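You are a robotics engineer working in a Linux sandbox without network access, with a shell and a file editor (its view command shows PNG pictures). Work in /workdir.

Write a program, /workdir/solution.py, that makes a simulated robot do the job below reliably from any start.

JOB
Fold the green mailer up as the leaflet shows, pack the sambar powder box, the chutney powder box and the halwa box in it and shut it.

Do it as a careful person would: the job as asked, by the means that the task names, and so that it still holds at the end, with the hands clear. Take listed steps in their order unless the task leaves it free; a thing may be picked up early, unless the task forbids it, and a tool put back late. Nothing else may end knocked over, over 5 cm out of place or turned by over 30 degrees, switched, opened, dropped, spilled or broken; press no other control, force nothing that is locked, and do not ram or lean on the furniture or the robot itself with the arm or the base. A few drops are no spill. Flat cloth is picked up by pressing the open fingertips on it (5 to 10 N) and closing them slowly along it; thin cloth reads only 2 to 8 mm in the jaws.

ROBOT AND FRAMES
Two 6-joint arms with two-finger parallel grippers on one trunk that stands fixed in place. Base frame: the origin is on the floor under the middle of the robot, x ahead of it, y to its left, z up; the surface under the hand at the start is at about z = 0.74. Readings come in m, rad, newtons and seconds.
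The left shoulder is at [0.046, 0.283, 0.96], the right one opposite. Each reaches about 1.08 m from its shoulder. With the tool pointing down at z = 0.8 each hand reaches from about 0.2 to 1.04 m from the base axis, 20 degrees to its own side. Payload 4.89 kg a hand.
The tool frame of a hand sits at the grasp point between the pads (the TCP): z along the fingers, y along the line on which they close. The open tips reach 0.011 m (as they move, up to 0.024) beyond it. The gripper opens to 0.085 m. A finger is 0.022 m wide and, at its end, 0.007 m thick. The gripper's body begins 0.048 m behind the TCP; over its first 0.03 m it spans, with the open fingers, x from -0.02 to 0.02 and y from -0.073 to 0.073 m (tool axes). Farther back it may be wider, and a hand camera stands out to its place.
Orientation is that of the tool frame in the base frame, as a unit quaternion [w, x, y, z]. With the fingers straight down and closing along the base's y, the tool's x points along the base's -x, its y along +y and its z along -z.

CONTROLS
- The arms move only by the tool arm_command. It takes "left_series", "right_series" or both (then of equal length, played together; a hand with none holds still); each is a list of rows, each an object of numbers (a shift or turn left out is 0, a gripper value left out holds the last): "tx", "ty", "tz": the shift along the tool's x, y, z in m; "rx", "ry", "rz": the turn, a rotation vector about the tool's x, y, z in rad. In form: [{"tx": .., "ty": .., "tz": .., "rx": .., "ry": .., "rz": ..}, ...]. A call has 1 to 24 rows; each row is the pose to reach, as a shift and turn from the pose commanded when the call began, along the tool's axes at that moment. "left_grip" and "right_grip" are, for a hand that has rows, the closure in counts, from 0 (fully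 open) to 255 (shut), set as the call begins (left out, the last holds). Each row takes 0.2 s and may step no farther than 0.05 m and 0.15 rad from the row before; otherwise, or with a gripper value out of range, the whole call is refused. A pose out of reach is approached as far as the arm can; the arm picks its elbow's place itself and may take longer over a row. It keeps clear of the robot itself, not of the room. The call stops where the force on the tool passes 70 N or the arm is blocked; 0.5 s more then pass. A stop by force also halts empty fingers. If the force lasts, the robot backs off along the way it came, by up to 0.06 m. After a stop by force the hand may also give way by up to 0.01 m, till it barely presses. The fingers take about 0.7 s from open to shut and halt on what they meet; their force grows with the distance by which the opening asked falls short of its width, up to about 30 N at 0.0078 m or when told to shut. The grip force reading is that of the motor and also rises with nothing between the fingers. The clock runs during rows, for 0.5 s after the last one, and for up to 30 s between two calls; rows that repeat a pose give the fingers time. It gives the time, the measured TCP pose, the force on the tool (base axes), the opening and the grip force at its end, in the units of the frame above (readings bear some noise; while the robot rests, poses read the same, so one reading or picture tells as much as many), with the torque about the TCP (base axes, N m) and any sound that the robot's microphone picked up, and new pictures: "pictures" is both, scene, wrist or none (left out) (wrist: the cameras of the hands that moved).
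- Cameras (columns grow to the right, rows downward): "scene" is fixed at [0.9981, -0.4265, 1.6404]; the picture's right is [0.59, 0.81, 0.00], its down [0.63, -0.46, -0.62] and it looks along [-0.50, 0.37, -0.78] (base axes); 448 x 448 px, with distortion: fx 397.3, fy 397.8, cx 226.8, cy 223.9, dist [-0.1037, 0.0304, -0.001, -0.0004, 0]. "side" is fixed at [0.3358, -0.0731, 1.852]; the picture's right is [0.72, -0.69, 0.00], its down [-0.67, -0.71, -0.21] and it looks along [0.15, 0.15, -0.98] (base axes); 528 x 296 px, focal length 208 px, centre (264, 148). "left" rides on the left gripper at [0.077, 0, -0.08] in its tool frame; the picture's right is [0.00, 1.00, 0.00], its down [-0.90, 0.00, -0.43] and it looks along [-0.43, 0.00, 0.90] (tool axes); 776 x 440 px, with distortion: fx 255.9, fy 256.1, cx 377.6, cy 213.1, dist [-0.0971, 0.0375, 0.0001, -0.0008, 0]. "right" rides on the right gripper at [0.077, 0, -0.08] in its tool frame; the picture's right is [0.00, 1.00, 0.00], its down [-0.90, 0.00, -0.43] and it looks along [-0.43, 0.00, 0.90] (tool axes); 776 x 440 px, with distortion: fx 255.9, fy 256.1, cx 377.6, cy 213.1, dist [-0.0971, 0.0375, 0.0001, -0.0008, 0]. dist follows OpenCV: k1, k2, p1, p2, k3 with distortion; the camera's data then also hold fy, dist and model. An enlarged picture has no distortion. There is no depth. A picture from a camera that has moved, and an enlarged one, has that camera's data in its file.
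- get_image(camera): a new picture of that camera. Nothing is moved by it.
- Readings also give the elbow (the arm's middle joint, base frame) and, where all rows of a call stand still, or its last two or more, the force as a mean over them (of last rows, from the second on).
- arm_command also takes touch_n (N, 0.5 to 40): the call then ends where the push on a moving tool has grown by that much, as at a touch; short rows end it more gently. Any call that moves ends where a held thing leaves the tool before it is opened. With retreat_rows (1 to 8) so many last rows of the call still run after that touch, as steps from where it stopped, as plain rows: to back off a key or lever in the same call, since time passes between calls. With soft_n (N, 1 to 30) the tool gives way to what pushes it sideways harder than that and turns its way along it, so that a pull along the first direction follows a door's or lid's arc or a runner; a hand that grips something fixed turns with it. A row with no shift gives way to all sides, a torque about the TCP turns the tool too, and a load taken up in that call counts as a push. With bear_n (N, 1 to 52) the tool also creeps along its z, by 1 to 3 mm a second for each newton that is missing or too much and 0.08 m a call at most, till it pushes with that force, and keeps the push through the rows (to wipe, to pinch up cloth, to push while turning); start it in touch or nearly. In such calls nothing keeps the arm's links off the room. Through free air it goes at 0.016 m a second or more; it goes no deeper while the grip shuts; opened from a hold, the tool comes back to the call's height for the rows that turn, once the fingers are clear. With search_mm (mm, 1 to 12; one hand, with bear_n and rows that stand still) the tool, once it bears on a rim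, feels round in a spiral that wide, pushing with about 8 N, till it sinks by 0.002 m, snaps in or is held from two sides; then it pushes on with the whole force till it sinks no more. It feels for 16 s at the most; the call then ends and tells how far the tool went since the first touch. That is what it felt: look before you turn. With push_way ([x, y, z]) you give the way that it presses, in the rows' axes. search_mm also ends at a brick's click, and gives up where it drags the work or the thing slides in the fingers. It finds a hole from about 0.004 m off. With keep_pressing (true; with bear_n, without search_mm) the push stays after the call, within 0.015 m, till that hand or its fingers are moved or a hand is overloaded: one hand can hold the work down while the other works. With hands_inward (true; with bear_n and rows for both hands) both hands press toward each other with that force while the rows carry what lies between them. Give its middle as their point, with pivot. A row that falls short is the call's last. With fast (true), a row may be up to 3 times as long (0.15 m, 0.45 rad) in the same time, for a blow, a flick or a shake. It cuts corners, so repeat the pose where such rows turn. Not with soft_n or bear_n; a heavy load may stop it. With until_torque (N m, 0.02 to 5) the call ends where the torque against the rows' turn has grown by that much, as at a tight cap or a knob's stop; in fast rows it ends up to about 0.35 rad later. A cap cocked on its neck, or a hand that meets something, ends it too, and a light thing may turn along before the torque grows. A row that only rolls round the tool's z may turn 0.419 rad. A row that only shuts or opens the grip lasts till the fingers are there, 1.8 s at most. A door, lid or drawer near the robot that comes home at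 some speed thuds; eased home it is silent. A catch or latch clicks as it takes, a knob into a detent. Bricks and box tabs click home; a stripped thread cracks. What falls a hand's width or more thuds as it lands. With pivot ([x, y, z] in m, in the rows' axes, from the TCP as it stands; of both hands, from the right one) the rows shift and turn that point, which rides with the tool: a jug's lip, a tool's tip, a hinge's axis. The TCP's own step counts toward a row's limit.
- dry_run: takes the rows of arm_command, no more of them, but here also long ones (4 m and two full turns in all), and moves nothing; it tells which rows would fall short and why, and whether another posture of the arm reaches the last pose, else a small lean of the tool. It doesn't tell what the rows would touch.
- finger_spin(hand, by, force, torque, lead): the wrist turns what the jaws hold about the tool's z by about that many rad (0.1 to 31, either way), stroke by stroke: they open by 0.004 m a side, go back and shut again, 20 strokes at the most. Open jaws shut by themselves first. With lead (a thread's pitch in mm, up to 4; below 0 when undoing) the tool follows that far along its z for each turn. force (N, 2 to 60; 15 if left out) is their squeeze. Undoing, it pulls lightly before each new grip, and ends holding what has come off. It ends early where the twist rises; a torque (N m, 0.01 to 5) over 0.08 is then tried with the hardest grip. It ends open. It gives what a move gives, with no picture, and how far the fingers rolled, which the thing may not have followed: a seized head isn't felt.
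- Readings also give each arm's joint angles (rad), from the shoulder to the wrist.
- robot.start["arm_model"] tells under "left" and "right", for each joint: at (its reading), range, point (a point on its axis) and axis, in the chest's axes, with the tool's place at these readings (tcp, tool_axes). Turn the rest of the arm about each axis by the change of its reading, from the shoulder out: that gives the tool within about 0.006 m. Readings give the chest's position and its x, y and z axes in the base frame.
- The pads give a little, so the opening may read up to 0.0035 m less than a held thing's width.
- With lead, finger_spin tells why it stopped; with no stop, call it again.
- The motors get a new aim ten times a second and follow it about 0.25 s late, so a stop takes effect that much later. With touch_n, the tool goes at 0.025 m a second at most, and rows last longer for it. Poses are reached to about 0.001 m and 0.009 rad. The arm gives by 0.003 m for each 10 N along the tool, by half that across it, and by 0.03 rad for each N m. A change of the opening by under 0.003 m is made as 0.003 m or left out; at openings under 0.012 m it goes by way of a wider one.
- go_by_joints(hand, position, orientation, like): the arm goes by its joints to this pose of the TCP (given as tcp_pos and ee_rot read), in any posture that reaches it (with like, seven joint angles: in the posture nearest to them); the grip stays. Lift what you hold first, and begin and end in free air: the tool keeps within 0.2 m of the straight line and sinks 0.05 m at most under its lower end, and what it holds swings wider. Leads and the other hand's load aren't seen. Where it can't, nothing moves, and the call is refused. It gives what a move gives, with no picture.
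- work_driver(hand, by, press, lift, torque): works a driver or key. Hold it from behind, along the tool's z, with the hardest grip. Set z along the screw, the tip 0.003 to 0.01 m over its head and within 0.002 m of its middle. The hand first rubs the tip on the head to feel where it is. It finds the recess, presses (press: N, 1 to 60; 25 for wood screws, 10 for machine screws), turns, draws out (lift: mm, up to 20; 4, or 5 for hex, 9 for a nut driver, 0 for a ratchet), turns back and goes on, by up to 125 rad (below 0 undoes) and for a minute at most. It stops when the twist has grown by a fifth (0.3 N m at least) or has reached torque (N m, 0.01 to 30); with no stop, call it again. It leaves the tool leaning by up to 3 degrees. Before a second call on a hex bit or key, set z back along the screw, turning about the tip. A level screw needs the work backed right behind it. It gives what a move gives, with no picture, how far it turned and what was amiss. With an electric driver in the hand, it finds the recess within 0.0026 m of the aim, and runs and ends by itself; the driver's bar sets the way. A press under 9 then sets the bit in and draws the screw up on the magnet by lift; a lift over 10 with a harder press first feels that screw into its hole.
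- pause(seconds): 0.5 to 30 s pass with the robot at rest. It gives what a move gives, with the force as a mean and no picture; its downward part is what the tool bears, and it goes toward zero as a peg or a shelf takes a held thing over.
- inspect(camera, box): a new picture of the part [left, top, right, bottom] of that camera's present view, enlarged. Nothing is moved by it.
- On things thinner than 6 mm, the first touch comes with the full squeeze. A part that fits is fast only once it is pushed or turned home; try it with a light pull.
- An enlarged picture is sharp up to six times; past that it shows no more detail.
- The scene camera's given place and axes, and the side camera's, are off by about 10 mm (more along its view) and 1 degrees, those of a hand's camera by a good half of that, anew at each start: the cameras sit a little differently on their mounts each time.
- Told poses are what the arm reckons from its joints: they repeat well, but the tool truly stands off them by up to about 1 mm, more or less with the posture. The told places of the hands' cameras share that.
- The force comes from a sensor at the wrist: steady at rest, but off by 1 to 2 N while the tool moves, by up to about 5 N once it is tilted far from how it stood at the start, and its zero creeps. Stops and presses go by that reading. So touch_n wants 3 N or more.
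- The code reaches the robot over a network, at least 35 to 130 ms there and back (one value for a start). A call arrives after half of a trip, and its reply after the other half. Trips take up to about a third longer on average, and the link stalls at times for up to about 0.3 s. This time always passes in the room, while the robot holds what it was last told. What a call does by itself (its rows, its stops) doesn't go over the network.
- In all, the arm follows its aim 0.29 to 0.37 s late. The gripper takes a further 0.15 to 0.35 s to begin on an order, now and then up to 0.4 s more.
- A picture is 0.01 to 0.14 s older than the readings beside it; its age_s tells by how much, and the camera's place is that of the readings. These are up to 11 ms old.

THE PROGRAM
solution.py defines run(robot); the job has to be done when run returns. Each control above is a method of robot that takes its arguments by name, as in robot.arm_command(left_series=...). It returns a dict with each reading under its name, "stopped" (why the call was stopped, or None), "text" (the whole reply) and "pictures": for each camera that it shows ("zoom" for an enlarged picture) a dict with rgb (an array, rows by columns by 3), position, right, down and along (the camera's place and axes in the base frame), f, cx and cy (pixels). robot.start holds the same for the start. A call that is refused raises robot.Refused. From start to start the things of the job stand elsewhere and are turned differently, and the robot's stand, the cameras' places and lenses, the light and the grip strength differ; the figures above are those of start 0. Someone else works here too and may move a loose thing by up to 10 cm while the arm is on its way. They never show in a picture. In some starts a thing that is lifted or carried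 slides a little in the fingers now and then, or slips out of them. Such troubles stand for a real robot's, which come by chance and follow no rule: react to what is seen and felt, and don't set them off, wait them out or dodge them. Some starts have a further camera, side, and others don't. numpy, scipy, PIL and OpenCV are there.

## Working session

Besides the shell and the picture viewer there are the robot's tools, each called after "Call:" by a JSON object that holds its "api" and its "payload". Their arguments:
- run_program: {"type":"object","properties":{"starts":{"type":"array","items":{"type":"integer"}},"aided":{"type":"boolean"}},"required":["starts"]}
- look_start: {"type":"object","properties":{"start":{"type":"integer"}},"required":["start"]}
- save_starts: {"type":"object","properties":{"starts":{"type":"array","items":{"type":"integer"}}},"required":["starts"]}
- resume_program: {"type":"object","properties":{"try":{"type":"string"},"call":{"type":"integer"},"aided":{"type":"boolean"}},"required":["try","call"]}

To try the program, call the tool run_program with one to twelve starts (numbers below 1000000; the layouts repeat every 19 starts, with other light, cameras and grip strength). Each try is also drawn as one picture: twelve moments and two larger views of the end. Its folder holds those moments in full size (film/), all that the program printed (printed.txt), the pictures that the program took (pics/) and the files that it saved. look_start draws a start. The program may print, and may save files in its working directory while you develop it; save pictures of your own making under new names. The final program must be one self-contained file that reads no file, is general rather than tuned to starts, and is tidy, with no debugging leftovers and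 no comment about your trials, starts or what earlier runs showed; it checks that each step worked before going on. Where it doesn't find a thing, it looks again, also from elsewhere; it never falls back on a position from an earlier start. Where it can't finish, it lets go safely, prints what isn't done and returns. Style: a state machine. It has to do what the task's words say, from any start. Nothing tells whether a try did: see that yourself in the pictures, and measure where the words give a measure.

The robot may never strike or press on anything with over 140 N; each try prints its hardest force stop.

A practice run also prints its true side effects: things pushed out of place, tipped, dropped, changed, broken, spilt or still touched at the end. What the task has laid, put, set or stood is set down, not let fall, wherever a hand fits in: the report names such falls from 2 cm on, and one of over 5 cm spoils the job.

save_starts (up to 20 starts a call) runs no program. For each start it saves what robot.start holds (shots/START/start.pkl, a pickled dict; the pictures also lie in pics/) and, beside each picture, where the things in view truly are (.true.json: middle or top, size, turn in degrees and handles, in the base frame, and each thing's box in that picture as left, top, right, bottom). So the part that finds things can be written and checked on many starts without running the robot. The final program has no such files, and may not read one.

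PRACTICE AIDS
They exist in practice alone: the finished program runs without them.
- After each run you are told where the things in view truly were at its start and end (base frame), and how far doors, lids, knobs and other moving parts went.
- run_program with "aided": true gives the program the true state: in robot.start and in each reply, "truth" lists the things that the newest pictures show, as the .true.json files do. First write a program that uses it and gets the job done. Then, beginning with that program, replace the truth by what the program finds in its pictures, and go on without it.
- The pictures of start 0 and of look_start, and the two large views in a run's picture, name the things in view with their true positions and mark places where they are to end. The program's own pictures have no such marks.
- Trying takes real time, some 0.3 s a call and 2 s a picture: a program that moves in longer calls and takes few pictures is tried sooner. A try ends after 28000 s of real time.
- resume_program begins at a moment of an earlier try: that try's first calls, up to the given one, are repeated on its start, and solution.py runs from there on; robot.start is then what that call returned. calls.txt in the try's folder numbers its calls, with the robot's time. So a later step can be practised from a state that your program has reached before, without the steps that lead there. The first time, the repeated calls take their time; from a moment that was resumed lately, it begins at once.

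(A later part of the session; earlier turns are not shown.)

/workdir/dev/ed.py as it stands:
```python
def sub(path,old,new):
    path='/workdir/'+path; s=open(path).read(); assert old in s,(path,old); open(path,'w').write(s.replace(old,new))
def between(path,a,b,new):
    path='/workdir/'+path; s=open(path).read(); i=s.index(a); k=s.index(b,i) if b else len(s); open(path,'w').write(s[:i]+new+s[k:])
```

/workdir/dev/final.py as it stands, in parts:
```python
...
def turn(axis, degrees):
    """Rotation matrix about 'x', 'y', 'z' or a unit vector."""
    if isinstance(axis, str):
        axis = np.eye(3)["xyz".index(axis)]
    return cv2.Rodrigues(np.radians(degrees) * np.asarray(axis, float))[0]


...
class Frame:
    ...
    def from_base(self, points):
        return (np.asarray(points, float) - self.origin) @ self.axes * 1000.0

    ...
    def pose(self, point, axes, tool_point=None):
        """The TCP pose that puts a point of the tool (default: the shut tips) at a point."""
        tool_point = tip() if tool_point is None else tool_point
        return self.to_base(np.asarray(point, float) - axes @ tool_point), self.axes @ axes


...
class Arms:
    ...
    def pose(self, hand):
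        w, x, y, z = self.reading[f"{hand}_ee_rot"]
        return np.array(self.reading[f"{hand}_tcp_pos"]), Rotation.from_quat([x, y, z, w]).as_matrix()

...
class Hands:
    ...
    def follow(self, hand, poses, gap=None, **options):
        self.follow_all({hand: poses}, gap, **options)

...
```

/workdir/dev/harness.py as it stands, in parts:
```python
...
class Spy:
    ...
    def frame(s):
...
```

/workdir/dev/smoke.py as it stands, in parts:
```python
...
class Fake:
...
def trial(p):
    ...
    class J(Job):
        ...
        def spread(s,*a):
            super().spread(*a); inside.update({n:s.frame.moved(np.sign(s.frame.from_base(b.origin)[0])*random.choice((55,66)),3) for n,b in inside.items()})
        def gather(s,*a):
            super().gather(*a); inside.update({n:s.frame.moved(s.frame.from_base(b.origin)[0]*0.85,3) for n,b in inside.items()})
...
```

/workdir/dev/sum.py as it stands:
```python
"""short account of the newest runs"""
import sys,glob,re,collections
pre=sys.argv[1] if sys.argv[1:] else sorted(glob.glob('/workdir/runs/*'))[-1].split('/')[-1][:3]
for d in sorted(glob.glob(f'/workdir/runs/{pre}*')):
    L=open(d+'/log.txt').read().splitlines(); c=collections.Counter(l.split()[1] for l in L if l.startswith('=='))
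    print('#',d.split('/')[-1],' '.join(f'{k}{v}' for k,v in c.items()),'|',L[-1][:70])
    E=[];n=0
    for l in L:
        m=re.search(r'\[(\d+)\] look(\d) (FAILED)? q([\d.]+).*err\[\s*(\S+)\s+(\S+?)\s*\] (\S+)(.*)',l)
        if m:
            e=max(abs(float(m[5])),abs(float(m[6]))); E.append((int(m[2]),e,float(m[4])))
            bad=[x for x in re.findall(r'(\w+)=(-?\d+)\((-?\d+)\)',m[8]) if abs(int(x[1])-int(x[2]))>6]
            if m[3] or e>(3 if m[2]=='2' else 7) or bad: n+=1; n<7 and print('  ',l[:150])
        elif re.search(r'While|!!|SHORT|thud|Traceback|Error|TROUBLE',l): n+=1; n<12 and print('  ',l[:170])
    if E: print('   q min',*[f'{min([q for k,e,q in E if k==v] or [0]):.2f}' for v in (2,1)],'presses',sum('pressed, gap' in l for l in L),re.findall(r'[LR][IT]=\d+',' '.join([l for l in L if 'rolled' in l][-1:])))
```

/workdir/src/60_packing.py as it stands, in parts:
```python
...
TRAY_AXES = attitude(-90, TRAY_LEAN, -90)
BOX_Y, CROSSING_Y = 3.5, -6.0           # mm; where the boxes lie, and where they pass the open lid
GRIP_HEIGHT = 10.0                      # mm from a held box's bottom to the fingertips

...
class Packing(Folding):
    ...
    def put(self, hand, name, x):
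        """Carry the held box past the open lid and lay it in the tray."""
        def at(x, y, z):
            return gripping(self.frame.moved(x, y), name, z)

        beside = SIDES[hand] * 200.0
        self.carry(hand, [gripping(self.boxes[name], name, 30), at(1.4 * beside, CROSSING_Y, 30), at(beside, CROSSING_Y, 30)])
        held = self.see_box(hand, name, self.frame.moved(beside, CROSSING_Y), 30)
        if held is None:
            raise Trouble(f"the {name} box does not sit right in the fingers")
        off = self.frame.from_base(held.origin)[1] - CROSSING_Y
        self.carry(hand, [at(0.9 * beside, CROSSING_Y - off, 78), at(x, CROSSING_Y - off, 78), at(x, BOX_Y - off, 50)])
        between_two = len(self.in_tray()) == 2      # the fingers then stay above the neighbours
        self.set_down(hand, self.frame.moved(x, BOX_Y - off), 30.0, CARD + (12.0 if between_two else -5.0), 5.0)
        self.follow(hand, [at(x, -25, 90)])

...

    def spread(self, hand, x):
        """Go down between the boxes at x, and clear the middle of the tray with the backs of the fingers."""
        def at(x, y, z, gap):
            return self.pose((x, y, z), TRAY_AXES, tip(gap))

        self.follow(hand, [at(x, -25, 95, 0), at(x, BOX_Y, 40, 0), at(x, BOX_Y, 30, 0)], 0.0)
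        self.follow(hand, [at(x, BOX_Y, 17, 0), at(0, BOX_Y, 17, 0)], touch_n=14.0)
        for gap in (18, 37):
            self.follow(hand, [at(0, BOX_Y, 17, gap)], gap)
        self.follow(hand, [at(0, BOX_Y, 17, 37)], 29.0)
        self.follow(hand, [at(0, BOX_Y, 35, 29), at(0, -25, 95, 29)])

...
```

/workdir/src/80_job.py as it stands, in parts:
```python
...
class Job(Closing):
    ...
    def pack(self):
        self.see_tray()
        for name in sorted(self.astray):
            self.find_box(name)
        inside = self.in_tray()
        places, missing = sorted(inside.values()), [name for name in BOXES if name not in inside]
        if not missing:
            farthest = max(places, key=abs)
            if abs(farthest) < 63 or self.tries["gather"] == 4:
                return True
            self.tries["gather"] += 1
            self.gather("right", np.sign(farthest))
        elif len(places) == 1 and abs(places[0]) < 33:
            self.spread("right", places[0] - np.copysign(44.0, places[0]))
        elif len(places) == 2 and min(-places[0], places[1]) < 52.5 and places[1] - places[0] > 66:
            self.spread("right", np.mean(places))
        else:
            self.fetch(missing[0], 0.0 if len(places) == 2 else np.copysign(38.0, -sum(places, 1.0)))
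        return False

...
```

```bash
cd /workdir && for s in 29 30 33; do echo "# $s"; sed -n '/== pack/,/== wings/p' runs/052_start$s/log.txt | grep -v "look2" | grep -B5 -A8 "While" | cut -d'|' -f1,2 | cut -c1-170 | head -36; done
```

```text
# 29
== pack at call 228, 440 s
    sambar [-501.4  -11.7   10. ] 21 t0 chutney [-438.2  345.6   10. ] -60 t0 halwa [409.4  44.   10. ] 0 t0
[231] sambar seen [ 2.2 -2.6] -0.5 contrast 0.77 | L[-0.3 -0.2  0.5] R[-1.4 -2.1  0.4] 
[235] sambar seen [-0.2  0.5] 0.0 contrast 0.58 | L[-0.7 -0.3  0.5] R[-0.9 -1.5  0.7] 
[236] gripped 52.0 lean 15.0 | L[-0.5 -0.4  1.2] R[-0.9 -1.6  0.6] 
While packing the boxes: the sambar box is no longer held
[237] recover | L[-0.5 -0.3  0.1] R[-0.5 -2.1  1.1] 
== pack at call 243, 458 s
[247] tray [('sambar', array([-501.,  -13.]), 21)] {'sambar'} | L[-0.2 -0.8 -0.7] R[-0.6 -1.5  0.7] 
    sambar [-476.6  -12.1   10. ] 18 t0 chutney [-438.8  345.2   10. ] -60 t0 halwa [409.1  44.4  10. ] 0 t0
[254] sambar seen [ 2.1 -0. ] 0.0 contrast 0.77 | L[-0.4 -0.5  0.4] R[-1.4 -1.9  1.3] 
[258] sambar seen [0.6 0.5] 0.0 contrast 0.58 | L[-0.6 -0.1  0.4] R[-1.4 -2.1  1.1] 
[259] gripped 52.0 lean 15.0 | L[-0.3 -0.   0.2] R[-1.2 -2.   0.9] 
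[262] sambar seen [ 0.6 -1.6] 0.5 contrast 0.59 | L[-0.7 -0.2 -0.8] R[-0.8 -1.9  0.9] 
# 30
== pack at call 248, 480 s
    sambar [-399.9  205.1   10. ] -1 t0 chutney [-380.3   80.9   10. ] 44 t0 halwa [412.8  -3.2  10. ] -1 t0
[251] sambar seen [ 1.  -0.4] 0.5 contrast 0.79 | L[2.3 0.4 0.5] R[-0.4 -0.8 -1.6] 
[255] sambar seen [-0.  -0.6] -1.0 contrast 0.62 | L[2.1 0.8 0.5] R[-0.3 -0.4 -1.5] 
[256] gripped 51.8 lean 15.0 | L[2.2 0.8 0.6] R[-0.4 -0.7 -1.6] 
While packing the boxes: the sambar box is no longer held
[257] recover | L[ 2.2  1.  -0.3] R[-0.  -1.1 -1.4] 
== pack at call 263, 499 s
[267] tray [('sambar', array([-398.8,  203. ]), -1)] {'sambar'} | L[1.8 1.3 0. ] R[ 0.2 -0.2 -0.9] 
    sambar [-384.1  177.8   10. ] -3 t0 chutney [-380.2   80.8   10. ] 44 t0 halwa [412.9  -3.2  10. ] -1 t0
[274] sambar seen [ 1.  -0.6] 0.0 contrast 0.82 | L[2.4 0.9 0.6] R[ 0.2 -0.7 -1.1] 
[278] sambar seen [ 0.  -0.6] 0.0 contrast 0.63 | L[2.3 0.3 0.5] R[ 0.2 -0.7 -0.9] 
[279] gripped 51.8 lean 15.0 | L[2.1 0.7 0.6] R[ 0.4 -0.6 -0.9] 
[282] sambar seen [ 1.6 -2.6] 0.5 contrast 0.71 | L[ 2.   0.4 -0.1] R[ 0.4 -0.7 -1.1] 
--
[335] tray [('sambar', array([-56.3,   9.7]), -6), ('chutney', array([53.9, 10.4]), 7)] set() | L[ 2.2  1.2 -0.2] R[ 0.5 -0.1 -0.9] 
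    sambar [-55.3   9.4  13. ] -6 t0 chutney [54.7 10.2 13. ] 7 t0 halwa [412.5  -3.8  10. ] -1 t0
[338] halwa seen [-2.  3.] 0.5 contrast 0.83 | L[2.1 1.7 0.1] R[-0.3 -0.5  0.2] 
[342] halwa seen [-0.4  0.4] 0.0 contrast 0.64 | L[2.  1.4 0.3] R[-0.4 -0.2  0.1] 
[343] gripped 49.9 lean 15.0 | L[2.1 1.8 0.1] R[ 0.1 -0.9 -0.3] 
While packing the boxes: the halwa box is no longer held
[344] recover | L[2.2 1.9 0.1] R[ 0.4 -0.7 -0.7] 
== pack at call 350, 626 s
[354] tray [('halwa', array([410.1,  -2.1]), 0), ('sambar', array([-56.5,  10.1]), -6), ('chutney', array([51.7,  7.4]), 7)] {'halwa'} | L[ 2.1  1.9 -0.5] R[-0.5 -0.2 -1.
    sambar [-55.3   9.5  13. ] -6 t0 chutney [54.7 10.1 13. ] 7 t0 halwa [316.5  -6.1  10. ] -2 t0
== pack at call 368, 656 s
[372] tray [('sambar', array([-56.3,  10.1]), -6), ('chutney', array([53.5, 10.4]), 7)] set() | L[ 2.1  1.6 -0.2] R[-0.  -0.2 -1.7] 
    sambar [-55.1   9.5  13. ] -6 t0 chutney [54.9 10.2 13. ] 7 t0 halwa [316.7  -5.9  10. ] -2 t0
[375] halwa seen [-3.   2.5] 0.5 contrast 0.85 | L[ 2.2  1.6 -0.4] R[ 0.1 -0.1 -0.7] 
# 33
[325] tray [('chutney', array([52.6,  2. ]), 4), ('sambar', array([-59. ,   6.6]), -6)] set() | L[-0.9 -0.6 -0.4] R[-0.1 -0.6  0.1] 
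    sambar [-56.1   7.3  13. ] -6 t0 chutney [55.8  2.2 13. ] 4 t0 halwa [381.7 -84.2  10. ] 75 t0
[328] halwa seen [-2.7 -5.3] 0.0 contrast 0.93 | L[-1.3 -0.5 -0.4] R[0.1 0.7 0. ] 
[332] halwa seen [-0.3 -0.5] 0.0 contrast 0.85 | L[-1.1 -0.7  0. ] R[0.2 0.6 0.5] 
[333] gripped 49.9 lean 15.0 | L[-1.1 -0.5  0.1] R[-0.3  0.8  0.2] 
While packing the boxes: the halwa box is no longer held
[334] recover | L[-1.3 -0.4 -0.4] R[-0.3 -0.4  0.5] 
== pack at call 340, 565 s
[344] tray [('halwa', array([384.1, -89.2]), 75), ('chutney', array([52.6,  2.4]), 4), ('sambar', array([-59.4,   6.6]), -6)] {'halwa'} | L[-0.8  0.  -0.2] R[ 0.1 -0.1  0
    sambar [-56.2   7.2  13. ] -6 t0 chutney [55.8  2.1 13. ] 4 t0 halwa [269.8  -8.3  10. ] -5 t0
[351] halwa seen [-3.6  0.1] -0.5 contrast 0.88 | L[-0.8 -0.6 -0.1] R[0.5 0.2 0.1] 
[355] halwa seen [-0.3 -1. ] 0.5 contrast 0.71 | L[-0.9 -0.2  0.1] R[0.2 0.1 0.6] 
[356] gripped 49.9 lean 15.0 | L[-0.7 -0.4  0.1] R[ 0.3 -0.7  3.1] 
[359] halwa seen [-4.6 -0.6] 0.0 contrast 0.77 | L[-1.2 -0.6 -0.2] R[ 0.2 -0.2 -0.7] 
```

```bash
cd /workdir && python - <<'EOF'
import re,glob
for d in sorted(glob.glob('runs/052*'))+sorted(glob.glob('runs/048*')):
    L=open(d+'/log.txt').read().split('== pack',1)[1].splitlines(); seen=[];out=[]
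    for i,l in enumerate(L):
        m=re.search(r'\] (\w+) seen \[(.*?)\] (\S+)',l)
        if m: seen.append((m[1],[float(v) for v in m[2].split()],m[3]))
        m=re.search(r'\] down \[(.*?)\]',l)
        if m:
            dn=[float(v) for v in m[1].split()]
            if abs(dn[0])>100: continue
            n=seen[-1][0]
            t=next(re.search(n+r' \[(.*?)\] (\S+)',x) for x in L[i:] if x.startswith('    sambar'))
            tv=[float(v) for v in t[1].split()]
            out.append(f"{n[:2]} held({seen[-1][1][0]:.0f},{seen[-1][1][1]:.0f}) true_off({tv[0]-dn[0]:.0f},{tv[1]-dn[1]:.0f}) y={tv[1]:.0f}")
    print(d[5:],' | '.join(out))
EOF
```

```text
052_start28 sa held(3,-0) true_off(-0,2) y=6 | ch held(2,-1) true_off(1,2) y=8 | ha held(-3,-1) true_off(-1,1) y=5
052_start29 sa held(1,-2) true_off(0,1) y=7 | ch held(-0,-4) true_off(0,1) y=10 | ha held(-6,-0) true_off(1,-1) y=3
052_start30 sa held(2,-3) true_off(-0,1) y=7 | ch held(1,-2) true_off(-1,1) y=7 | ha held(-3,1) true_off(-0,0) y=3
052_start33 sa held(-1,-2) true_off(0,-1) y=4 | ch held(1,2) true_off(-0,-1) y=1 | ha held(-5,-1) true_off(-0,2) y=6
052_start34 sa held(0,0) true_off(0,1) y=5 | ch held(1,-3) true_off(0,1) y=9
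052_start35 sa held(2,-1) true_off(-0,5) y=10 | ch held(1,-1) true_off(0,6) y=10 | ha held(-4,-1) true_off(-0,2) y=6
052_start36 sa held(1,-2) true_off(0,-3) y=3 | ch held(2,1) true_off(0,-1) y=2 | ha held(-1,-2) true_off(-0,1) y=7
048_start12 sa held(1,-2) true_off(-0,0) y=6 | ch held(1,-2) true_off(-1,-0) y=6 | ha held(-3,-1) true_off(-0,-3) y=1
048_start13 sa held(0,-1) true_off(0,1) y=6 | ch held(1,1) true_off(-0,1) y=4 | ha held(-3,0) true_off(-0,-2) y=1
048_start2 sa held(1,-3) true_off(-0,-3) y=4 | ch held(2,-3) true_off(-0,-1) y=6 | ha held(1,-2) true_off(0,6) y=11
048_start4 sa held(2,-3) true_off(0,0) y=6 | ch held(2,-0) true_off(0,3) y=7 | ha held(-1,0) true_off(0,0) y=4
048_start7 sa held(2,-2) true_off(-1,4) y=9 | ch held(2,-3) true_off(-0,5) y=12 | ha held(-2,-1) true_off(0,-3) y=3
048_start8 sa held(2,1) true_off(-0,3) y=5 | ch held(2,1) true_off(-1,2) y=6 | ha held(-0,-0) true_off(-0,1) y=5
```

```bash
cd /workdir && cat > /tmp/p7.py <<'EOF'
exec(open('/workdir/dev/ed.py').read())
P='src/60_packing.py'
between(P,'    def spread(self','    def gather','''    def spread(self, hand, x):
        """Go down between the boxes at x, and clear the middle of the tray with the backs of the fingers."""
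        def at(x, y, z, yaw=0.0):
            return self.pose((x, y, z), turn("z", yaw) @ TRAY_AXES)

        sweep = [at(side * reach, BOX_Y, 17, -side * FINGER_SKEW) for side in (-1, 1) for reach in (0.0, 19.0)]
        self.follow(hand, [at(x, -25, 95), at(x, BOX_Y, 40), at(x, BOX_Y, 30)], 0.0)
        self.follow(hand, [at(x, BOX_Y, 17), *sweep, at(0, BOX_Y, 17)], touch_n=14.0)
        self.follow(hand, [at(0, BOX_Y, 35), at(0, -25, 95)])

''')
sub(P,'''GRIP_HEIGHT = 10.0 ''','''FINGER_SKEW = 5.5                       # degrees by which the tapered back of a leaning finger stands askew
GRIP_HEIGHT = 10.0 ''')
sub(P,'''        off = self.frame.from_base(held.origin)[1] - CROSSING_Y
''','''        off = self.frame.from_base(held.origin)[1] - CROSSING_Y
        off *= abs(off) > 5.0                       # less than this is the camera's error, not a slide
''')
J='src/80_job.py'
sub(J,'''        elif len(places) == 2 and min(-places[0], places[1]) < 52.5 and places[1] - places[0] > 66:
''','''        elif len(places) == 2 and 66 < np.ptp(places) < 104 + 2 * max(abs(np.mean(places)) - 7, 0):
''')
EOF
python /tmp/p7.py && python dev/smoke.py 3 && bash dev/mk.sh t4
```

```text
1575 lines; longest 132
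The mailer is folded, packed and shut.
413 calls 596 s
The mailer is folded, packed and shut. | The mailer is folded, packed and shut. | The mailer is folded, packed and shut. | 
```

Call:
{"api": "run_program", "payload": {"starts": [19,20,22,24,25,37], "aided": true}}

```text
start 19: the program ran to its end; ended at 756 s after 414 calls; force stops 0; side effects: none; picture: runs/053_start19/film.png
truly, at the start (base frame, m): green mailer middle [0.574, -0.16, 0.741], turned -21.0 degrees; sambar powder box middle [0.437, 0.342, 0.75], turned 17.0 degrees; green mailer inside top [0.575, -0.157, 0.743], turned -21.0 degrees; chutney powder box middle [0.565, 0.18, 0.75], turned 4.0 degrees; halwa box middle [0.445, -0.35, 0.75], turned 136.0 degrees; green mailer right front ear middle [0.665, -0.292, 0.741], turned to -0.0 degrees (shut 90.0, open 0.0); green mailer front wall middle [0.541, -0.246, 0.741], turned to 0.0 degrees (shut 90.0, open 0.0); green mailer left lid wing middle [0.526, 0.054, 0.741], turned to 0.0 degrees (shut 90.0, open 0.0); green mailer right outer wall middle [0.705, -0.21, 0.741], turned to -0.0 degrees (shut 90.0, open 0.0); green mailer tuck flap middle [0.669, 0.091, 0.741], turned to -0.0 degrees (shut 90.0, open 0.0); green mailer right wall top middle [0.737, -0.222, 0.741], turned to 0.0 degrees (shut 90.0, open 0.0); green mailer right inner wall middle [0.769, -0.235, 0.741], turned to 0.0 degrees (shut 90.0, open 0.0); green mailer lid middle [0.638, 0.01, 0.741], turned to -0.0 degrees (shut 90.0, open 0.0); green mailer left back ear middle [0.483, -0.029, 0.741], turned to 0.0 degrees (shut 90.0, open 0.0); green mailer right back ear middle [0.729, -0.122, 0.741], turned to 0.0 degrees (shut 90.0, open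 0.0); green mailer left front ear middle [0.418, -0.198, 0.741], turned to -0.0 degrees (shut 90.0, open 0.0)
truly, at the end (base frame, m): green mailer middle [0.461, 0.0, 0.741], turned -92.0 degrees; sambar powder box middle [0.465, 0.055, 0.753], turned -3.0 degrees; green mailer inside top [0.465, 0.0, 0.743], turned -92.0 degrees; chutney powder box middle [0.462, -0.055, 0.753], turned 0.0 degrees; halwa box middle [0.466, 0.0, 0.753], turned 178.0 degrees; green mailer left wall top middle [0.465, 0.105, 0.804], turned to 93.0 degrees (shut 90.0, open 0.0); green mailer right wall top middle [0.457, -0.105, 0.804], turned to 92.7 degrees (shut 90.0, open 0.0); green mailer left front ear middle [0.431, 0.107, 0.772], turned to 89.5 degrees (shut 90.0, open 0.0); green mailer left outer wall middle [0.465, 0.109, 0.773], turned to 89.6 degrees (shut 90.0, open 0.0); green mailer right outer wall middle [0.457, -0.108, 0.773], turned to 89.6 degrees (shut 90.0, open 0.0); green mailer left lid wing middle [0.466, 0.095, 0.779], turned to 96.2 degrees (shut 90.0, open 0.0); green mailer right lid wing middle [0.459, -0.095, 0.779], turned to 93.9 degrees (shut 90.0, open 0.0); green mailer right front ear middle [0.424, -0.104, 0.772], turned to 89.5 degrees (shut 90.0, open 0.0); green mailer left inner wall middle [0.465, 0.102, 0.773], turned to 86.3 degrees (shut 90.0, open 0.0); green mailer right inner wall middle [0.458, -0.101, 0.773], turned to 86.7 degrees (shut 90.0, open 0.0); green mailer right back ear middle [0.491, -0.106, 0.771], turned to 89.5 degrees (shut 90.0, open 0.0)
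truly, parts that move: green mailer right front ear turns from 90 (shut) to 0 (open) degrees: -0 at the start, -25.7 to 154.8 on the way, 89.5 at the end; green mailer front wall turns from 90 (shut) to 0 (open) degrees: 0 at the start, 0 to 145.7 on the way, 89.3 at the end; green mailer left lid wing turns from 90 (shut) to 0 (open) degrees: 0 at the start, -0.1 to 163.8 on the way, 96.2 at the end; green mailer right outer wall turns from 90 (shut) to 0 (open) degrees: -0 at the start, -0 to 90.4 on the way, 89.6 at the end; green mailer tuck flap turns from 90 (shut) to 0 (open) degrees: -0 at the start, -0 to 111.8 on the way, 88.1 at the end; green mailer right wall top turns from 90 (shut) to 0 (open) degrees: 0 at the start, -0.2 to 94.7 on the way, 92.7 at the end; green mailer right inner wall turns from 90 (shut) to 0 (open) degrees: 0 at the start, 0 to 110.7 on the way, 86.7 at the end; green mailer lid turns from 90 (shut) to 0 (open) degrees: -0 at the start, -3.2 to 91.5 on the way, 91.5 at the end

start 20: the program ran to its end; ended at 757 s after 413 calls; force stops 0; side effects: none; picture: runs/053_start20/film.png
truly, at the start (base frame, m): green mailer middle [0.42, -0.126, 0.741], turned -93.0 degrees; sambar powder box middle [0.406, 0.243, 0.75], turned -102.0 degrees; green mailer inside top [0.424, -0.126, 0.743], turned -93.0 degrees; chutney powder box middle [0.568, 0.171, 0.75], turned -31.0 degrees; halwa box middle [0.538, -0.467, 0.75], turned -25.0 degrees; green mailer left back ear middle [0.518, 0.001, 0.741], turned to 0.0 degrees (shut 90.0, open 0.0); leaflet middle [0.877, -0.206, 0.873], turned -105.0 degrees; green mailer left lid wing middle [0.61, -0.015, 0.741], turned to 0.0 degrees (shut 90.0,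 open 0.0); green mailer left inner wall middle [0.431, 0.083, 0.741], turned to 0.0 degrees (shut 90.0, open 0.0); green mailer left wall top middle [0.429, 0.049, 0.741], turned to 0.0 degrees (shut 90.0, open 0.0); green mailer left outer wall middle [0.428, 0.014, 0.741], turned to -0.0 degrees (shut 90.0, open 0.0); green mailer right lid wing middle [0.597, -0.256, 0.741], turned to 0.0 degrees (shut 90.0, open 0.0); green mailer back wall middle [0.512, -0.13, 0.741], turned to -0.0 degrees (shut 90.0, open 0.0); green mailer lid middle [0.602, -0.135, 0.741], turned to -0.0 degrees (shut 90.0, open 0.0); green mailer right back ear middle [0.504, -0.262, 0.741], turned to 0.0 degrees (shut 90.0, open 0.0); green mailer tuck flap middle [0.689, -0.14, 0.741], turned to -0.0 degrees (shut 90.0, open 0.0)
truly, at the end (base frame, m): green mailer middle [0.456, -0.001, 0.741], turned -91.0 degrees; green mailer inside top [0.46, -0.001, 0.743], turned -91.0 degrees; chutney powder box middle [0.458, -0.054, 0.753], turned 1.0 degrees; halwa box middle [0.463, -0.001, 0.753], turned -2.0 degrees; green mailer right wall top middle [0.454, -0.106, 0.804], turned to 92.0 degrees (shut 90.0, open 0.0); green mailer left wall top middle [0.458, 0.104, 0.804], turned to 93.7 degrees (shut 90.0, open 0.0); green mailer right outer wall middle [0.454, -0.109, 0.773], turned to 89.6 degrees (shut 90.0, open 0.0); green mailer left outer wall middle [0.458, 0.108, 0.773], turned to 89.6 degrees (shut 90.0, open 0.0); green mailer right front ear middle [0.42, -0.105, 0.772], turned to 89.5 degrees (shut 90.0, open 0.0); green mailer right lid wing middle [0.455, -0.095, 0.779], turned to 96.0 degrees (shut 90.0, open 0.0); green mailer left lid wing middle [0.459, 0.094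, 0.779], turned to 94.4 degrees (shut 90.0, open 0.0); green mailer right inner wall middle [0.454, -0.102, 0.773], turned to 87.4 degrees (shut 90.0, open 0.0); green mailer left inner wall middle [0.458, 0.101, 0.773], turned to 85.6 degrees (shut 90.0, open 0.0); green mailer right back ear middle [0.487, -0.107, 0.771], turned to 89.5 degrees (shut 90.0, open 0.0); green mailer left back ear middle [0.491, 0.104, 0.771], turned to 89.5 degrees (shut 90.0, open 0.0); green mailer lid middle [0.457, -0.001, 0.802], turned to 91.4 degrees (shut 90.0, open 0.0)
truly, parts that move: green mailer left back ear turns from 90 (shut) to 0 (open) degrees: 0 at the start, -27.8 to 151.1 on the way, 89.5 at the end; green mailer left lid wing turns from 90 (shut) to 0 (open) degrees: 0 at the start, 0 to 160.5 on the way, 94.4 at the end; green mailer left inner wall turns from 90 (shut) to 0 (open) degrees: 0 at the start, 0 to 110 on the way, 85.6 at the end; green mailer left wall top turns from 90 (shut) to 0 (open) degrees: 0 at the start, -0.2 to 99.5 on the way, 93.7 at the end; green mailer left outer wall turns from 90 (shut) to 0 (open) degrees: -0 at the start, -0.1 to 90.3 on the way, 89.6 at the end; green mailer right lid wing turns from 90 (shut) to 0 (open) degrees: 0 at the start, 0 to 163 on the way, 96 at the end; green mailer back wall turns from 90 (shut) to 0 (open) degrees: -0 at the start, -0.1 to 148 on the way, 90.8 at the end; green mailer lid turns from 90 (shut) to 0 (open) degrees: -0 at the start, -0 to 91.5 on the way, 91.4 at the end

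start 22: the program ran to its end; ended at 802 s after 436 calls; force stops 0; side effects: none; picture: runs/053_start22/film.png
truly, at the start (base frame, m): green mailer middle [0.471, 0.149, 0.741], turned 165.0 degrees; sambar powder box middle [0.472, 0.345, 0.75], turned 138.0 degrees; green mailer inside top [0.47, 0.145, 0.743], turned 165.0 degrees; chutney powder box middle [0.641, 0.326, 0.75], turned -23.0 degrees; halwa box middle [0.325, -0.226, 0.75], turned 158.0 degrees; green mailer left lid wing middle [0.54, -0.059, 0.741], turned to 0.0 degrees (shut 90.0, open 0.0); green mailer left back ear middle [0.575, 0.028, 0.741], turned to 0.0 degrees (shut 90.0, open 0.0); green mailer lid middle [0.424, -0.027, 0.741], turned to -0.0 degrees (shut 90.0, open 0.0); green mailer tuck flap middle [0.401, -0.111, 0.741], turned to -0.0 degrees (shut 90.0, open 0.0); green mailer back wall middle [0.447, 0.06, 0.741], turned to -0.0 degrees (shut 90.0, open 0.0); green mailer left outer wall middle [0.606, 0.113, 0.741], turned to -0.0 degrees (shut 90.0, open 0.0); green mailer left wall top middle [0.64, 0.104, 0.741], turned to 0.0 degrees (shut 90.0, open 0.0); green mailer left inner wall middle [0.673, 0.095, 0.741], turned to 0.0 degrees (shut 90.0, open 0.0); green mailer right lid wing middle [0.307, 0.003, 0.741], turned to 0.0 degrees (shut 90.0, open 0.0); green mailer front wall middle [0.495, 0.238, 0.741], turned to 0.0 degrees (shut 90.0, open 0.0); green mailer right back ear middle [0.32, 0.096, 0.741], turned to 0.0 degrees (shut 90.0, open 0.0)
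truly, at the end (base frame, m): green mailer middle [0.46, 0.001, 0.741], turned -90.0 degrees; sambar powder box middle [0.467, 0.057, 0.753], turned 178.0 degrees; green mailer inside top [0.464, 0.001, 0.743], turned -90.0 degrees; chutney powder box middle [0.471, -0.053, 0.753], turned 6.0 degrees; halwa box middle [0.464, 0.002, 0.753], turned -178.0 degrees; green mailer right wall top middle [0.461, -0.104, 0.804], turned to 93.0 degrees (shut 90.0, open 0.0); green mailer left wall top middle [0.46, 0.107, 0.804], turned to 93.2 degrees (shut 90.0, open 0.0); green mailer right outer wall middle [0.461, -0.107, 0.773], turned to 89.6 degrees (shut 90.0, open 0.0); green mailer left outer wall middle [0.46, 0.11, 0.773], turned to 89.6 degrees (shut 90.0, open 0.0); green mailer right front ear middle [0.427, -0.104, 0.772], turned to 89.5 degrees (shut 90.0, open 0.0); green mailer left front ear middle [0.426, 0.106, 0.772], turned to 89.5 degrees (shut 90.0, open 0.0); green mailer right lid wing middle [0.461, -0.094, 0.779], turned to 95.0 degrees (shut 90.0, open 0.0); green mailer left lid wing middle [0.46, 0.097, 0.779], turned to 94.7 degrees (shut 90.0, open 0.0); green mailer right inner wall middle [0.461, -0.1, 0.773], turned to 86.3 degrees (shut 90.0, open 0.0); green mailer left inner wall middle [0.46, 0.103, 0.773], turned to 86.2 degrees (shut 90.0, open 0.0); green mailer left back ear middle [0.493, 0.107, 0.771], turned to 89.5 degrees (shut 90.0, open 0.0)
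truly, parts that move: green mailer left lid wing turns from 90 (shut) to 0 (open) degrees: 0 at the start, 0 to 161 on the way, 94.7 at the end; green mailer left back ear turns from 90 (shut) to 0 (open) degrees: 0 at the start, -30.8 to 153.3 on the way, 89.5 at the end; green mailer lid turns from 90 (shut) to 0 (open) degrees: -0 at the start, -2.9 to 91.2 on the way, 91.2 at the end; green mailer tuck flap turns from 90 (shut) to 0 (open) degrees: -0 at the start, -0.2 to 110.9 on the way, 88.3 at the end; green mailer back wall turns from 90 (shut) to 0 (open) degrees: -0 at the start, -0.1 to 148.9 on the way, 91 at the end; green mailer left outer wall turns from 90 (shut) to 0 (open) degrees: -0 at the start, -0.1 to 90.3 on the way, 89.6 at the end; green mailer left wall top turns from 90 (shut) to 0 (open) degrees: 0 at the start, -0.3 to 99.5 on the way, 93.2 at the end; green mailer left inner wall turns from 90 (shut) to 0 (open) degrees: 0 at the start, 0 to 109.5 on the way, 86.2 at the end

start 24: the program ran to its end; ended at 745 s after 422 calls; force stops 0; side effects: none; picture: runs/053_start24/film.png
truly, at the start (base frame, m): green mailer middle [0.387, 0.007, 0.741], turned -92.0 degrees; sambar powder box middle [0.532, 0.44, 0.75], turned 75.0 degrees; green mailer inside top [0.391, 0.007, 0.743], turned -92.0 degrees; chutney powder box middle [0.54, 0.324, 0.75], turned 85.0 degrees; halwa box middle [0.378, -0.364, 0.75], turned -172.0 degrees; green mailer right lid wing middle [0.565, -0.121, 0.741], turned to 0.0 degrees (shut 90.0, open 0.0); green mailer left lid wing middle [0.575, 0.12, 0.741], turned to 0.0 degrees (shut 90.0, open 0.0); green mailer right back ear middle [0.472, -0.128, 0.741], turned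 to 0.0 degrees (shut 90.0, open 0.0); green mailer lid middle [0.569, 0.0, 0.741], turned to -0.0 degrees (shut 90.0, open 0.0); green mailer left back ear middle [0.483, 0.135, 0.741], turned to 0.0 degrees (shut 90.0, open 0.0); green mailer back wall middle [0.479, 0.003, 0.741], turned to -0.0 degrees (shut 90.0, open 0.0); green mailer left inner wall middle [0.395, 0.216, 0.741], turned to 0.0 degrees (shut 90.0, open 0.0); green mailer tuck flap middle [0.656, -0.004, 0.741], turned to -0.0 degrees (shut 90.0, open 0.0); green mailer left wall top middle [0.394, 0.182, 0.741], turned to 0.0 degrees (shut 90.0, open 0.0); green mailer right outer wall middle [0.381, -0.133, 0.741], turned to -0.0 degrees (shut 90.0, open 0.0); green mailer right wall top middle [0.38, -0.168, 0.741], turned to 0.0 degrees (shut 90.0, open 0.0)
truly, at the end (base frame, m): green mailer middle [0.46, 0.0, 0.741], turned -90.0 degrees; sambar powder box middle [0.465, 0.057, 0.753], turned 177.0 degrees; green mailer inside top [0.464, 0.0, 0.743], turned -90.0 degrees; chutney powder box middle [0.461, -0.053, 0.753], turned -177.0 degrees; halwa box middle [0.46, 0.001, 0.753], turned 180.0 degrees; green mailer right wall top middle [0.459, -0.105, 0.804], turned to 92.1 degrees (shut 90.0, open 0.0); green mailer left wall top middle [0.46, 0.105, 0.804], turned to 93.0 degrees (shut 90.0, open 0.0); green mailer right outer wall middle [0.459, -0.109, 0.773], turned to 89.6 degrees (shut 90.0, open 0.0); green mailer right front ear middle [0.425, -0.105, 0.772], turned to 89.5 degrees (shut 90.0, open 0.0); green mailer left outer wall middle [0.46, 0.109, 0.773], turned to 89.6 degrees (shut 90.0, open 0.0); green mailer left front ear middle [0.427, 0.105, 0.772], turned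 to 89.5 degrees (shut 90.0, open 0.0); green mailer right lid wing middle [0.459, -0.095, 0.779], turned to 94.5 degrees (shut 90.0, open 0.0); green mailer right inner wall middle [0.459, -0.101, 0.773], turned to 87.2 degrees (shut 90.0, open 0.0); green mailer left lid wing middle [0.461, 0.095, 0.779], turned to 95.5 degrees (shut 90.0, open 0.0); green mailer left inner wall middle [0.46, 0.101, 0.773], turned to 86.3 degrees (shut 90.0, open 0.0); green mailer right back ear middle [0.492, -0.105, 0.771], turned to 89.5 degrees (shut 90.0, open 0.0)
truly, parts that move: green mailer right lid wing turns from 90 (shut) to 0 (open) degrees: 0 at the start, 0 to 160.7 on the way, 94.5 at the end; green mailer left lid wing turns from 90 (shut) to 0 (open) degrees: 0 at the start, 0 to 162.8 on the way, 95.5 at the end; green mailer right back ear turns from 90 (shut) to 0 (open) degrees: 0 at the start, -12.8 to 151.2 on the way, 89.5 at the end; green mailer lid turns from 90 (shut) to 0 (open) degrees: -0 at the start, -1.6 to 91.2 on the way, 91.2 at the end; green mailer left back ear turns from 90 (shut) to 0 (open) degrees: 0 at the start, -30.1 to 151.5 on the way, 89.5 at the end; green mailer back wall turns from 90 (shut) to 0 (open) degrees: -0 at the start, -0.1 to 148.7 on the way, 91 at the end; green mailer left inner wall turns from 90 (shut) to 0 (open) degrees: 0 at the start, 0 to 100 on the way, 86.3 at the end; green mailer tuck flap turns from 90 (shut) to 0 (open) degrees: -0 at the start, -0 to 109.4 on the way, 88.4 at the end

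start 25: the program ran to its end; ended at 775 s after 417 calls; force stops 1, the hardest at 70 N; side effects: none; picture: runs/053_start25/film.png
truly, at the start (base frame, m): green mailer middle [0.487, 0.069, 0.741], turned -173.0 degrees; sambar powder box middle [0.415, 0.256, 0.75], turned 151.0 degrees; green mailer inside top [0.488, 0.065, 0.743], turned -173.0 degrees; chutney powder box middle [0.417, 0.399, 0.75], turned -63.0 degrees; halwa box middle [0.337, -0.437, 0.75], turned 161.0 degrees; green mailer tuck flap middle [0.518, -0.199, 0.741], turned to -0.0 degrees (shut 90.0, open 0.0); green mailer lid middle [0.508, -0.112, 0.741], turned to -0.0 degrees (shut 90.0, open 0.0); green mailer left lid wing middle [0.628, -0.1, 0.741], turned to 0.0 degrees (shut 90.0, open 0.0); green mailer left front ear middle [0.608, 0.174, 0.741], turned to -0.0 degrees (shut 90.0, open 0.0); green mailer right lid wing middle [0.388, -0.127, 0.741], turned to 0.0 degrees (shut 90.0, open 0.0); green mailer back wall middle [0.498, -0.023, 0.741], turned to -0.0 degrees (shut 90.0, open 0.0); green mailer left back ear middle [0.629, -0.006, 0.741], turned to 0.0 degrees (shut 90.0, open 0.0); leaflet middle [0.83, -0.116, 0.873], turned -91.0 degrees; green mailer front wall middle [0.477, 0.16, 0.741], turned to 0.0 degrees (shut 90.0, open 0.0); green mailer right back ear middle [0.366, -0.036, 0.741], turned to 0.0 degrees (shut 90.0, open 0.0); green mailer left wall top middle [0.661, 0.089, 0.741], turned to 0.0 degrees (shut 90.0, open 0.0)
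truly, at the end (base frame, m): green mailer middle [0.464, 0.001, 0.741], turned -90.0 degrees; green mailer inside top [0.468, 0.001, 0.743], turned -90.0 degrees; chutney powder box middle [0.47, -0.053, 0.753], turned 3.0 degrees; halwa box middle [0.468, 0.001, 0.753], turned 179.0 degrees; green mailer left wall top middle [0.465, 0.106, 0.804], turned to 93.5 degrees (shut 90.0, open 0.0); green mailer right wall top middle [0.464, -0.104, 0.804], turned to 92.8 degrees (shut 90.0, open 0.0); green mailer left outer wall middle [0.465, 0.109, 0.773], turned to 89.6 degrees (shut 90.0, open 0.0); green mailer left front ear middle [0.431, 0.106, 0.772], turned to 89.5 degrees (shut 90.0, open 0.0); green mailer right outer wall middle [0.464, -0.108, 0.773], turned to 89.6 degrees (shut 90.0, open 0.0); green mailer right front ear middle [0.43, -0.104, 0.772], turned to 89.5 degrees (shut 90.0, open 0.0); green mailer left lid wing middle [0.465, 0.096, 0.779], turned to 95.8 degrees (shut 90.0, open 0.0); green mailer right lid wing middle [0.465, -0.094, 0.779], turned to 95.5 degrees (shut 90.0, open 0.0); green mailer left inner wall middle [0.465, 0.102, 0.773], turned to 85.9 degrees (shut 90.0, open 0.0); green mailer right inner wall middle [0.464, -0.1, 0.773], turned to 86.6 degrees (shut 90.0, open 0.0); green mailer left back ear middle [0.498, 0.106, 0.771], turned to 89.5 degrees (shut 90.0, open 0.0); green mailer right back ear middle [0.497, -0.104, 0.771], turned to 89.5 degrees (shut 90.0, open 0.0)
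truly, parts that move: green mailer tuck flap turns from 90 (shut) to 0 (open) degrees: -0 at the start, -0 to 110.5 on the way, 88.4 at the end; green mailer lid turns from 90 (shut) to 0 (open) degrees: -0 at the start, -0 to 91.2 on the way, 91.2 at the end; green mailer left lid wing turns from 90 (shut) to 0 (open) degrees: 0 at the start, 0 to 163.2 on the way, 95.8 at the end; green mailer left front ear turns from 90 (shut) to 0 (open) degrees: -0 at the start, -25.6 to 151.6 on the way, 89.5 at the end; green mailer right lid wing turns from 90 (shut) to 0 (open) degrees: 0 at the start, 0 to 162.3 on the way, 95.5 at the end; green mailer back wall turns from 90 (shut) to 0 (open) degrees: -0 at the start, -0.1 to 148.1 on the way, 91 at the end; green mailer left back ear turns from 90 (shut) to 0 (open) degrees: 0 at the start, -27.8 to 154.7 on the way, 89.5 at the end; green mailer front wall turns from 90 (shut) to 0 (open) degrees: 0 at the start, 0 to 145.7 on the way, 89.4 at the end

start 37: the program ran to its end; ended at 844 s after 436 calls; force stops 0; side effects: none; picture: runs/053_start37/film.png
truly, at the start (base frame, m): green mailer middle [0.619, -0.131, 0.741], turned 87.0 degrees; sambar powder box middle [0.484, 0.258, 0.75], turned -33.0 degrees; green mailer inside top [0.615, -0.131, 0.743], turned 87.0 degrees; chutney powder box middle [0.692, 0.187, 0.75], turned -113.0 degrees; halwa box middle [0.441, -0.497, 0.75], turned 172.0 degrees; green mailer left back ear middle [0.521, -0.257, 0.741], turned to 0.0 degrees (shut 90.0, open 0.0); green mailer right inner wall middle [0.631, 0.078, 0.741], turned to 0.0 degrees (shut 90.0, open 0.0); green mailer left wall top middle [0.609, -0.305, 0.741], turned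 to 0.0 degrees (shut 90.0, open 0.0); green mailer left inner wall middle [0.607, -0.34, 0.741], turned to 0.0 degrees (shut 90.0, open 0.0); green mailer left outer wall middle [0.611, -0.271, 0.741], turned to -0.0 degrees (shut 90.0, open 0.0); green mailer left lid wing middle [0.43, -0.24, 0.741], turned to 0.0 degrees (shut 90.0, open 0.0); green mailer right wall top middle [0.629, 0.044, 0.741], turned to 0.0 degrees (shut 90.0, open 0.0); green mailer left front ear middle [0.702, -0.268, 0.741], turned to -0.0 degrees (shut 90.0, open 0.0); green mailer back wall middle [0.527, -0.125, 0.741], turned to -0.0 degrees (shut 90.0, open 0.0); green mailer right front ear middle [0.717, -0.004, 0.741], turned to -0.0 degrees (shut 90.0, open 0.0); green mailer right outer wall middle [0.627, 0.009, 0.741], turned to -0.0 degrees (shut 90.0, open 0.0)
truly, at the end (base frame, m): green mailer middle [0.463, -0.002, 0.741], turned -91.0 degrees; sambar powder box middle [0.467, 0.051, 0.753], turned -4.0 degrees; green mailer inside top [0.467, -0.002, 0.743], turned -91.0 degrees; chutney powder box middle [0.465, -0.056, 0.753], turned 1.0 degrees; halwa box middle [0.469, -0.003, 0.753], turned 179.0 degrees; green mailer left wall top middle [0.464, 0.103, 0.804], turned to 93.2 degrees (shut 90.0, open 0.0); green mailer right wall top middle [0.461, -0.107, 0.804], turned to 92.8 degrees (shut 90.0, open 0.0); green mailer right outer wall middle [0.461, -0.111, 0.773], turned to 89.6 degrees (shut 90.0, open 0.0); green mailer left outer wall middle [0.464, 0.106, 0.773], turned to 89.6 degrees (shut 90.0, open 0.0); green mailer left front ear middle [0.43, 0.103, 0.772], turned to 89.5 degrees (shut 90.0, open 0.0); green mailer right front ear middle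 [0.428, -0.107, 0.772], turned to 89.5 degrees (shut 90.0, open 0.0); green mailer right lid wing middle [0.462, -0.097, 0.779], turned to 94.5 degrees (shut 90.0, open 0.0); green mailer left lid wing middle [0.464, 0.092, 0.779], turned to 96.4 degrees (shut 90.0, open 0.0); green mailer left inner wall middle [0.464, 0.099, 0.773], turned to 86.1 degrees (shut 90.0, open 0.0); green mailer right inner wall middle [0.461, -0.104, 0.773], turned to 86.5 degrees (shut 90.0, open 0.0); green mailer right back ear middle [0.494, -0.108, 0.771], turned to 89.5 degrees (shut 90.0, open 0.0)
truly, parts that move: green mailer left back ear turns from 90 (shut) to 0 (open) degrees: 0 at the start, -30.4 to 150.6 on the way, 89.5 at the end; green mailer right inner wall turns from 90 (shut) to 0 (open) degrees: 0 at the start, 0 to 111 on the way, 86.5 at the end; green mailer left wall top turns from 90 (shut) to 0 (open) degrees: 0 at the start, -0.2 to 99.5 on the way, 93.2 at the end; green mailer left inner wall turns from 90 (shut) to 0 (open) degrees: 0 at the start, 0 to 109.8 on the way, 86.1 at the end; green mailer left outer wall turns from 90 (shut) to 0 (open) degrees: -0 at the start, -0.1 to 90.3 on the way, 89.6 at the end; green mailer left lid wing turns from 90 (shut) to 0 (open) degrees: 0 at the start, 0 to 163.9 on the way, 96.4 at the end; green mailer right wall top turns from 90 (shut) to 0 (open) degrees: 0 at the start, -0.3 to 94.6 on the way, 92.8 at the end; green mailer left front ear turns from 90 (shut) to 0 (open) degrees: -0 at the start, -23.6 to 154.8 on the way, 89.5 at the end
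```

```bash
cd /workdir && python dev/sum.py; for d in runs/053*; do grep -A1 "\] tray" $d/log.txt | grep "^    sambar" | tail -2 | cut -c1-130; done
```

```text
# 053_start19 survey1 clear4 align3 front2 back4 ears3 sides3 pack5 wings3 shut4 | The mailer is folded, packed and shut.
   [186] look2  q0.86 0.469 0.001 -91 err[ 0.1 -0.3] 0.2 front=78(86) LFE=-10 RFE=90 tuck=26 back=79? lid=2 LBE=-15 RBE=87
   [206] look2  q0.85 0.469 0.000 -91 err[-0.5  0. ] 0.1 front=77(86) LFE=90 RFE=90 tuck=26 back=77? lid=2 LBE=89 RBE=87
   q min 0.71 0.79 presses 2 ['LI=86', 'LT=94', 'RI=86', 'RT=93']
# 053_start20 survey1 clear4 align3 front2 back4 ears3 sides3 pack5 wings3 shut4 | The mailer is folded, packed and shut.
   [183] look2  q0.87 0.468 -0.000 -91 err[0.7 1.1] 0.2 front=78(85) LFE=-9 RFE=88 tuck=24 back=77? lid=6 LBE=-13(-12) RBE=91
   [203] look2  q0.88 0.467 -0.001 -91 err[0.4 1. ] 0.2 front=77(85) LFE=90 RFE=89 tuck=24 back=78? lid=6 LBE=89 RBE=91
   q min 0.70 0.85 presses 3 ['LI=85', 'LT=94', 'RI=87', 'RT=93']
# 053_start22 survey1 clear4 align4 front2 back4 ears3 sides3 pack5 wings3 shut4 | The mailer is folded, packed and shut.
     SHORT call 34 left 4 mm 0 deg [-0.124, 0.433, 0.0, 2.084, 2.749, 1.438, -0.504]
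   [197] look2  q0.88 0.471 0.001 -90 err[0.7 0.8] -0.2 front=77(85) LFE=-8 RFE=92 tuck=25 back=78? lid=2 LBE=-14 RBE=87
   [217] look2  q0.88 0.470 0.001 -89 err[0.3 1. ] -0.1 front=77(85) LFE=90 RFE=92 tuck=26 back=78? lid=2 LBE=90 RBE=87
   q min 0.69 0.86 presses 7 ['LI=86', 'LT=94', 'RI=86', 'RT=94']
# 053_start24 survey1 clear3 align2 front2 back4 ears3 sides3 pack7 wings3 shut4 | The mailer is folded, packed and shut.
     SHORT call 110 right 4 mm 1 deg [0.365, 0.845, 0.0, 1.241, 2.08, 1.571, -2.766]
   [156] look2  q0.85 0.467 -0.000 -90 err[1.  2.4] -0.0 front=77(85) LFE=-9 RFE=87(89) tuck=26(24) back=77? lid=2 LBE=-15(-13) RBE=88
   [176] look2  q0.85 0.465 -0.001 -90 err[1.3 2.2] -0.0 front=76(85) LFE=88(90) RFE=87(89) tuck=25 back=78? lid=3 LBE=88 RBE=88
   While packing the boxes: the sambar box is no longer held
   [414] look2  q0.66 0.456 0.002 -90 err[1.8 3.4] 0.2 tuck=98? lid=80? RW=95 LW=96
   [422] look2  q0.66 0.456 0.002 -91 err[2.2 3.4] 0.2 tuck=84? lid=88? RW=95 LW=96
   q min 0.66 0.85 presses 3 ['LI=85', 'LT=94', 'RI=86', 'RT=93']
# 053_start25 survey1 clear2 align4 front2 back4 ears3 sides3 pack6 wings3 shut4 | The mailer is folded, packed and shut.
     !! call 55 stopped in row 14 (right hand): the force on the tool passed its limit at 70 N (the readings are from after the stop); the commanded pose is now the measured
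   While turning the blank to face the robot: a move was stopped (stopped in row 14 (right hand): the force on the tool passed its limit at 70 N (the readings are from after
   [184] look2  q0.83 0.470 -0.000 -90 err[-0.1  0.2] -0.0 front=77(86) LFE=88 RFE=90 tuck=24 back=77? lid=5 LBE=90 RBE=87
   q min 0.73 0.76 presses 2 ['LI=86', 'LT=94', 'RI=86', 'RT=93']
# 053_start37 survey1 clear3 align6 front2 back4 ears3 sides3 pack5 wings3 shut4 | The mailer is folded, packed and shut.
   [201] look2  q0.92 0.465 0.001 -91 err[0.6 1.5] 0.1 front=78(85) LFE=-9 RFE=89 tuck=26 back=78? lid=2 LBE=-14 RBE=88
   [221] look2  q0.90 0.464 0.001 -91 err[1.  1.6] -0.1 front=77(86) LFE=93(91) RFE=90 tuck=26 back=77? lid=2(1) LBE=90 RBE=88
   q min 0.62 0.87 presses 4 ['LI=86', 'LT=94', 'RI=86', 'RT=93']
    sambar [-53.7   3.3  13. ] -1 t0 chutney [53.3  4.3 13. ] 3 t0 halwa [410.9 -11.6  10. ] 2 t0
    sambar [-53.9   3.4  13. ] -1 t0 chutney [53.1  4.5 13. ] 3 t0 halwa [-0.9  5.9 13. ] -0 t0
    sambar [-52.2   7.8  13. ] -6 t0 chutney [51.9  5.5 13. ] 3 t0 halwa [464.9  85.2  10. ] -24 t0
    sambar [-53.3   7.7  13. ] -5 t0 chutney [52.8  5.5 13. ] 2 t0 halwa [ 0.7  8.1 13. ] -1 t0
    sambar [-53.2   8.1  13. ] -4 t0 chutney [52.9 10.9 13. ] 6 t0 halwa [412.4 -32.3  10. ] -1 t0
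    sambar [-54.2   8.   13. ] -3 t0 chutney [53.8 11.7 13. ] 5 t0 halwa [-0.3  5.4 13. ] 1 t0
    sambar [-54.3   7.4  13. ] -2 t0 chutney [51.8  5.7 13. ] 4 t0 halwa [410.1 -17.2  10. ] 1 t0
    sambar [-54.3   7.3  13. ] -2 t0 chutney [52.7  5.7 13. ] 4 t0 halwa [-0.3  3.  13. ] -0 t0
    sambar [-53.5   6.8  13. ] -4 t0 chutney [52.5  6.8 13. ] 4 t0 halwa [435.5 -31.4  10. ] -0 t0
    sambar [-53.6   6.7  13. ] -3 t0 chutney [52.4  6.7 13. ] 3 t0 halwa [-0.6  4.7 13. ] -1 t0
    sambar [-51.8   5.1  13. ] -3 t0 chutney [53.3  4.9 13. ] 2 t0 halwa [498.6 -11.3  10. ] -7 t0
    sambar [-51.6   5.4  13. ] -3 t0 chutney [53.4  5.2 13. ] 2 t0 halwa [ 1.4  8.3 13. ] -1 t0
```

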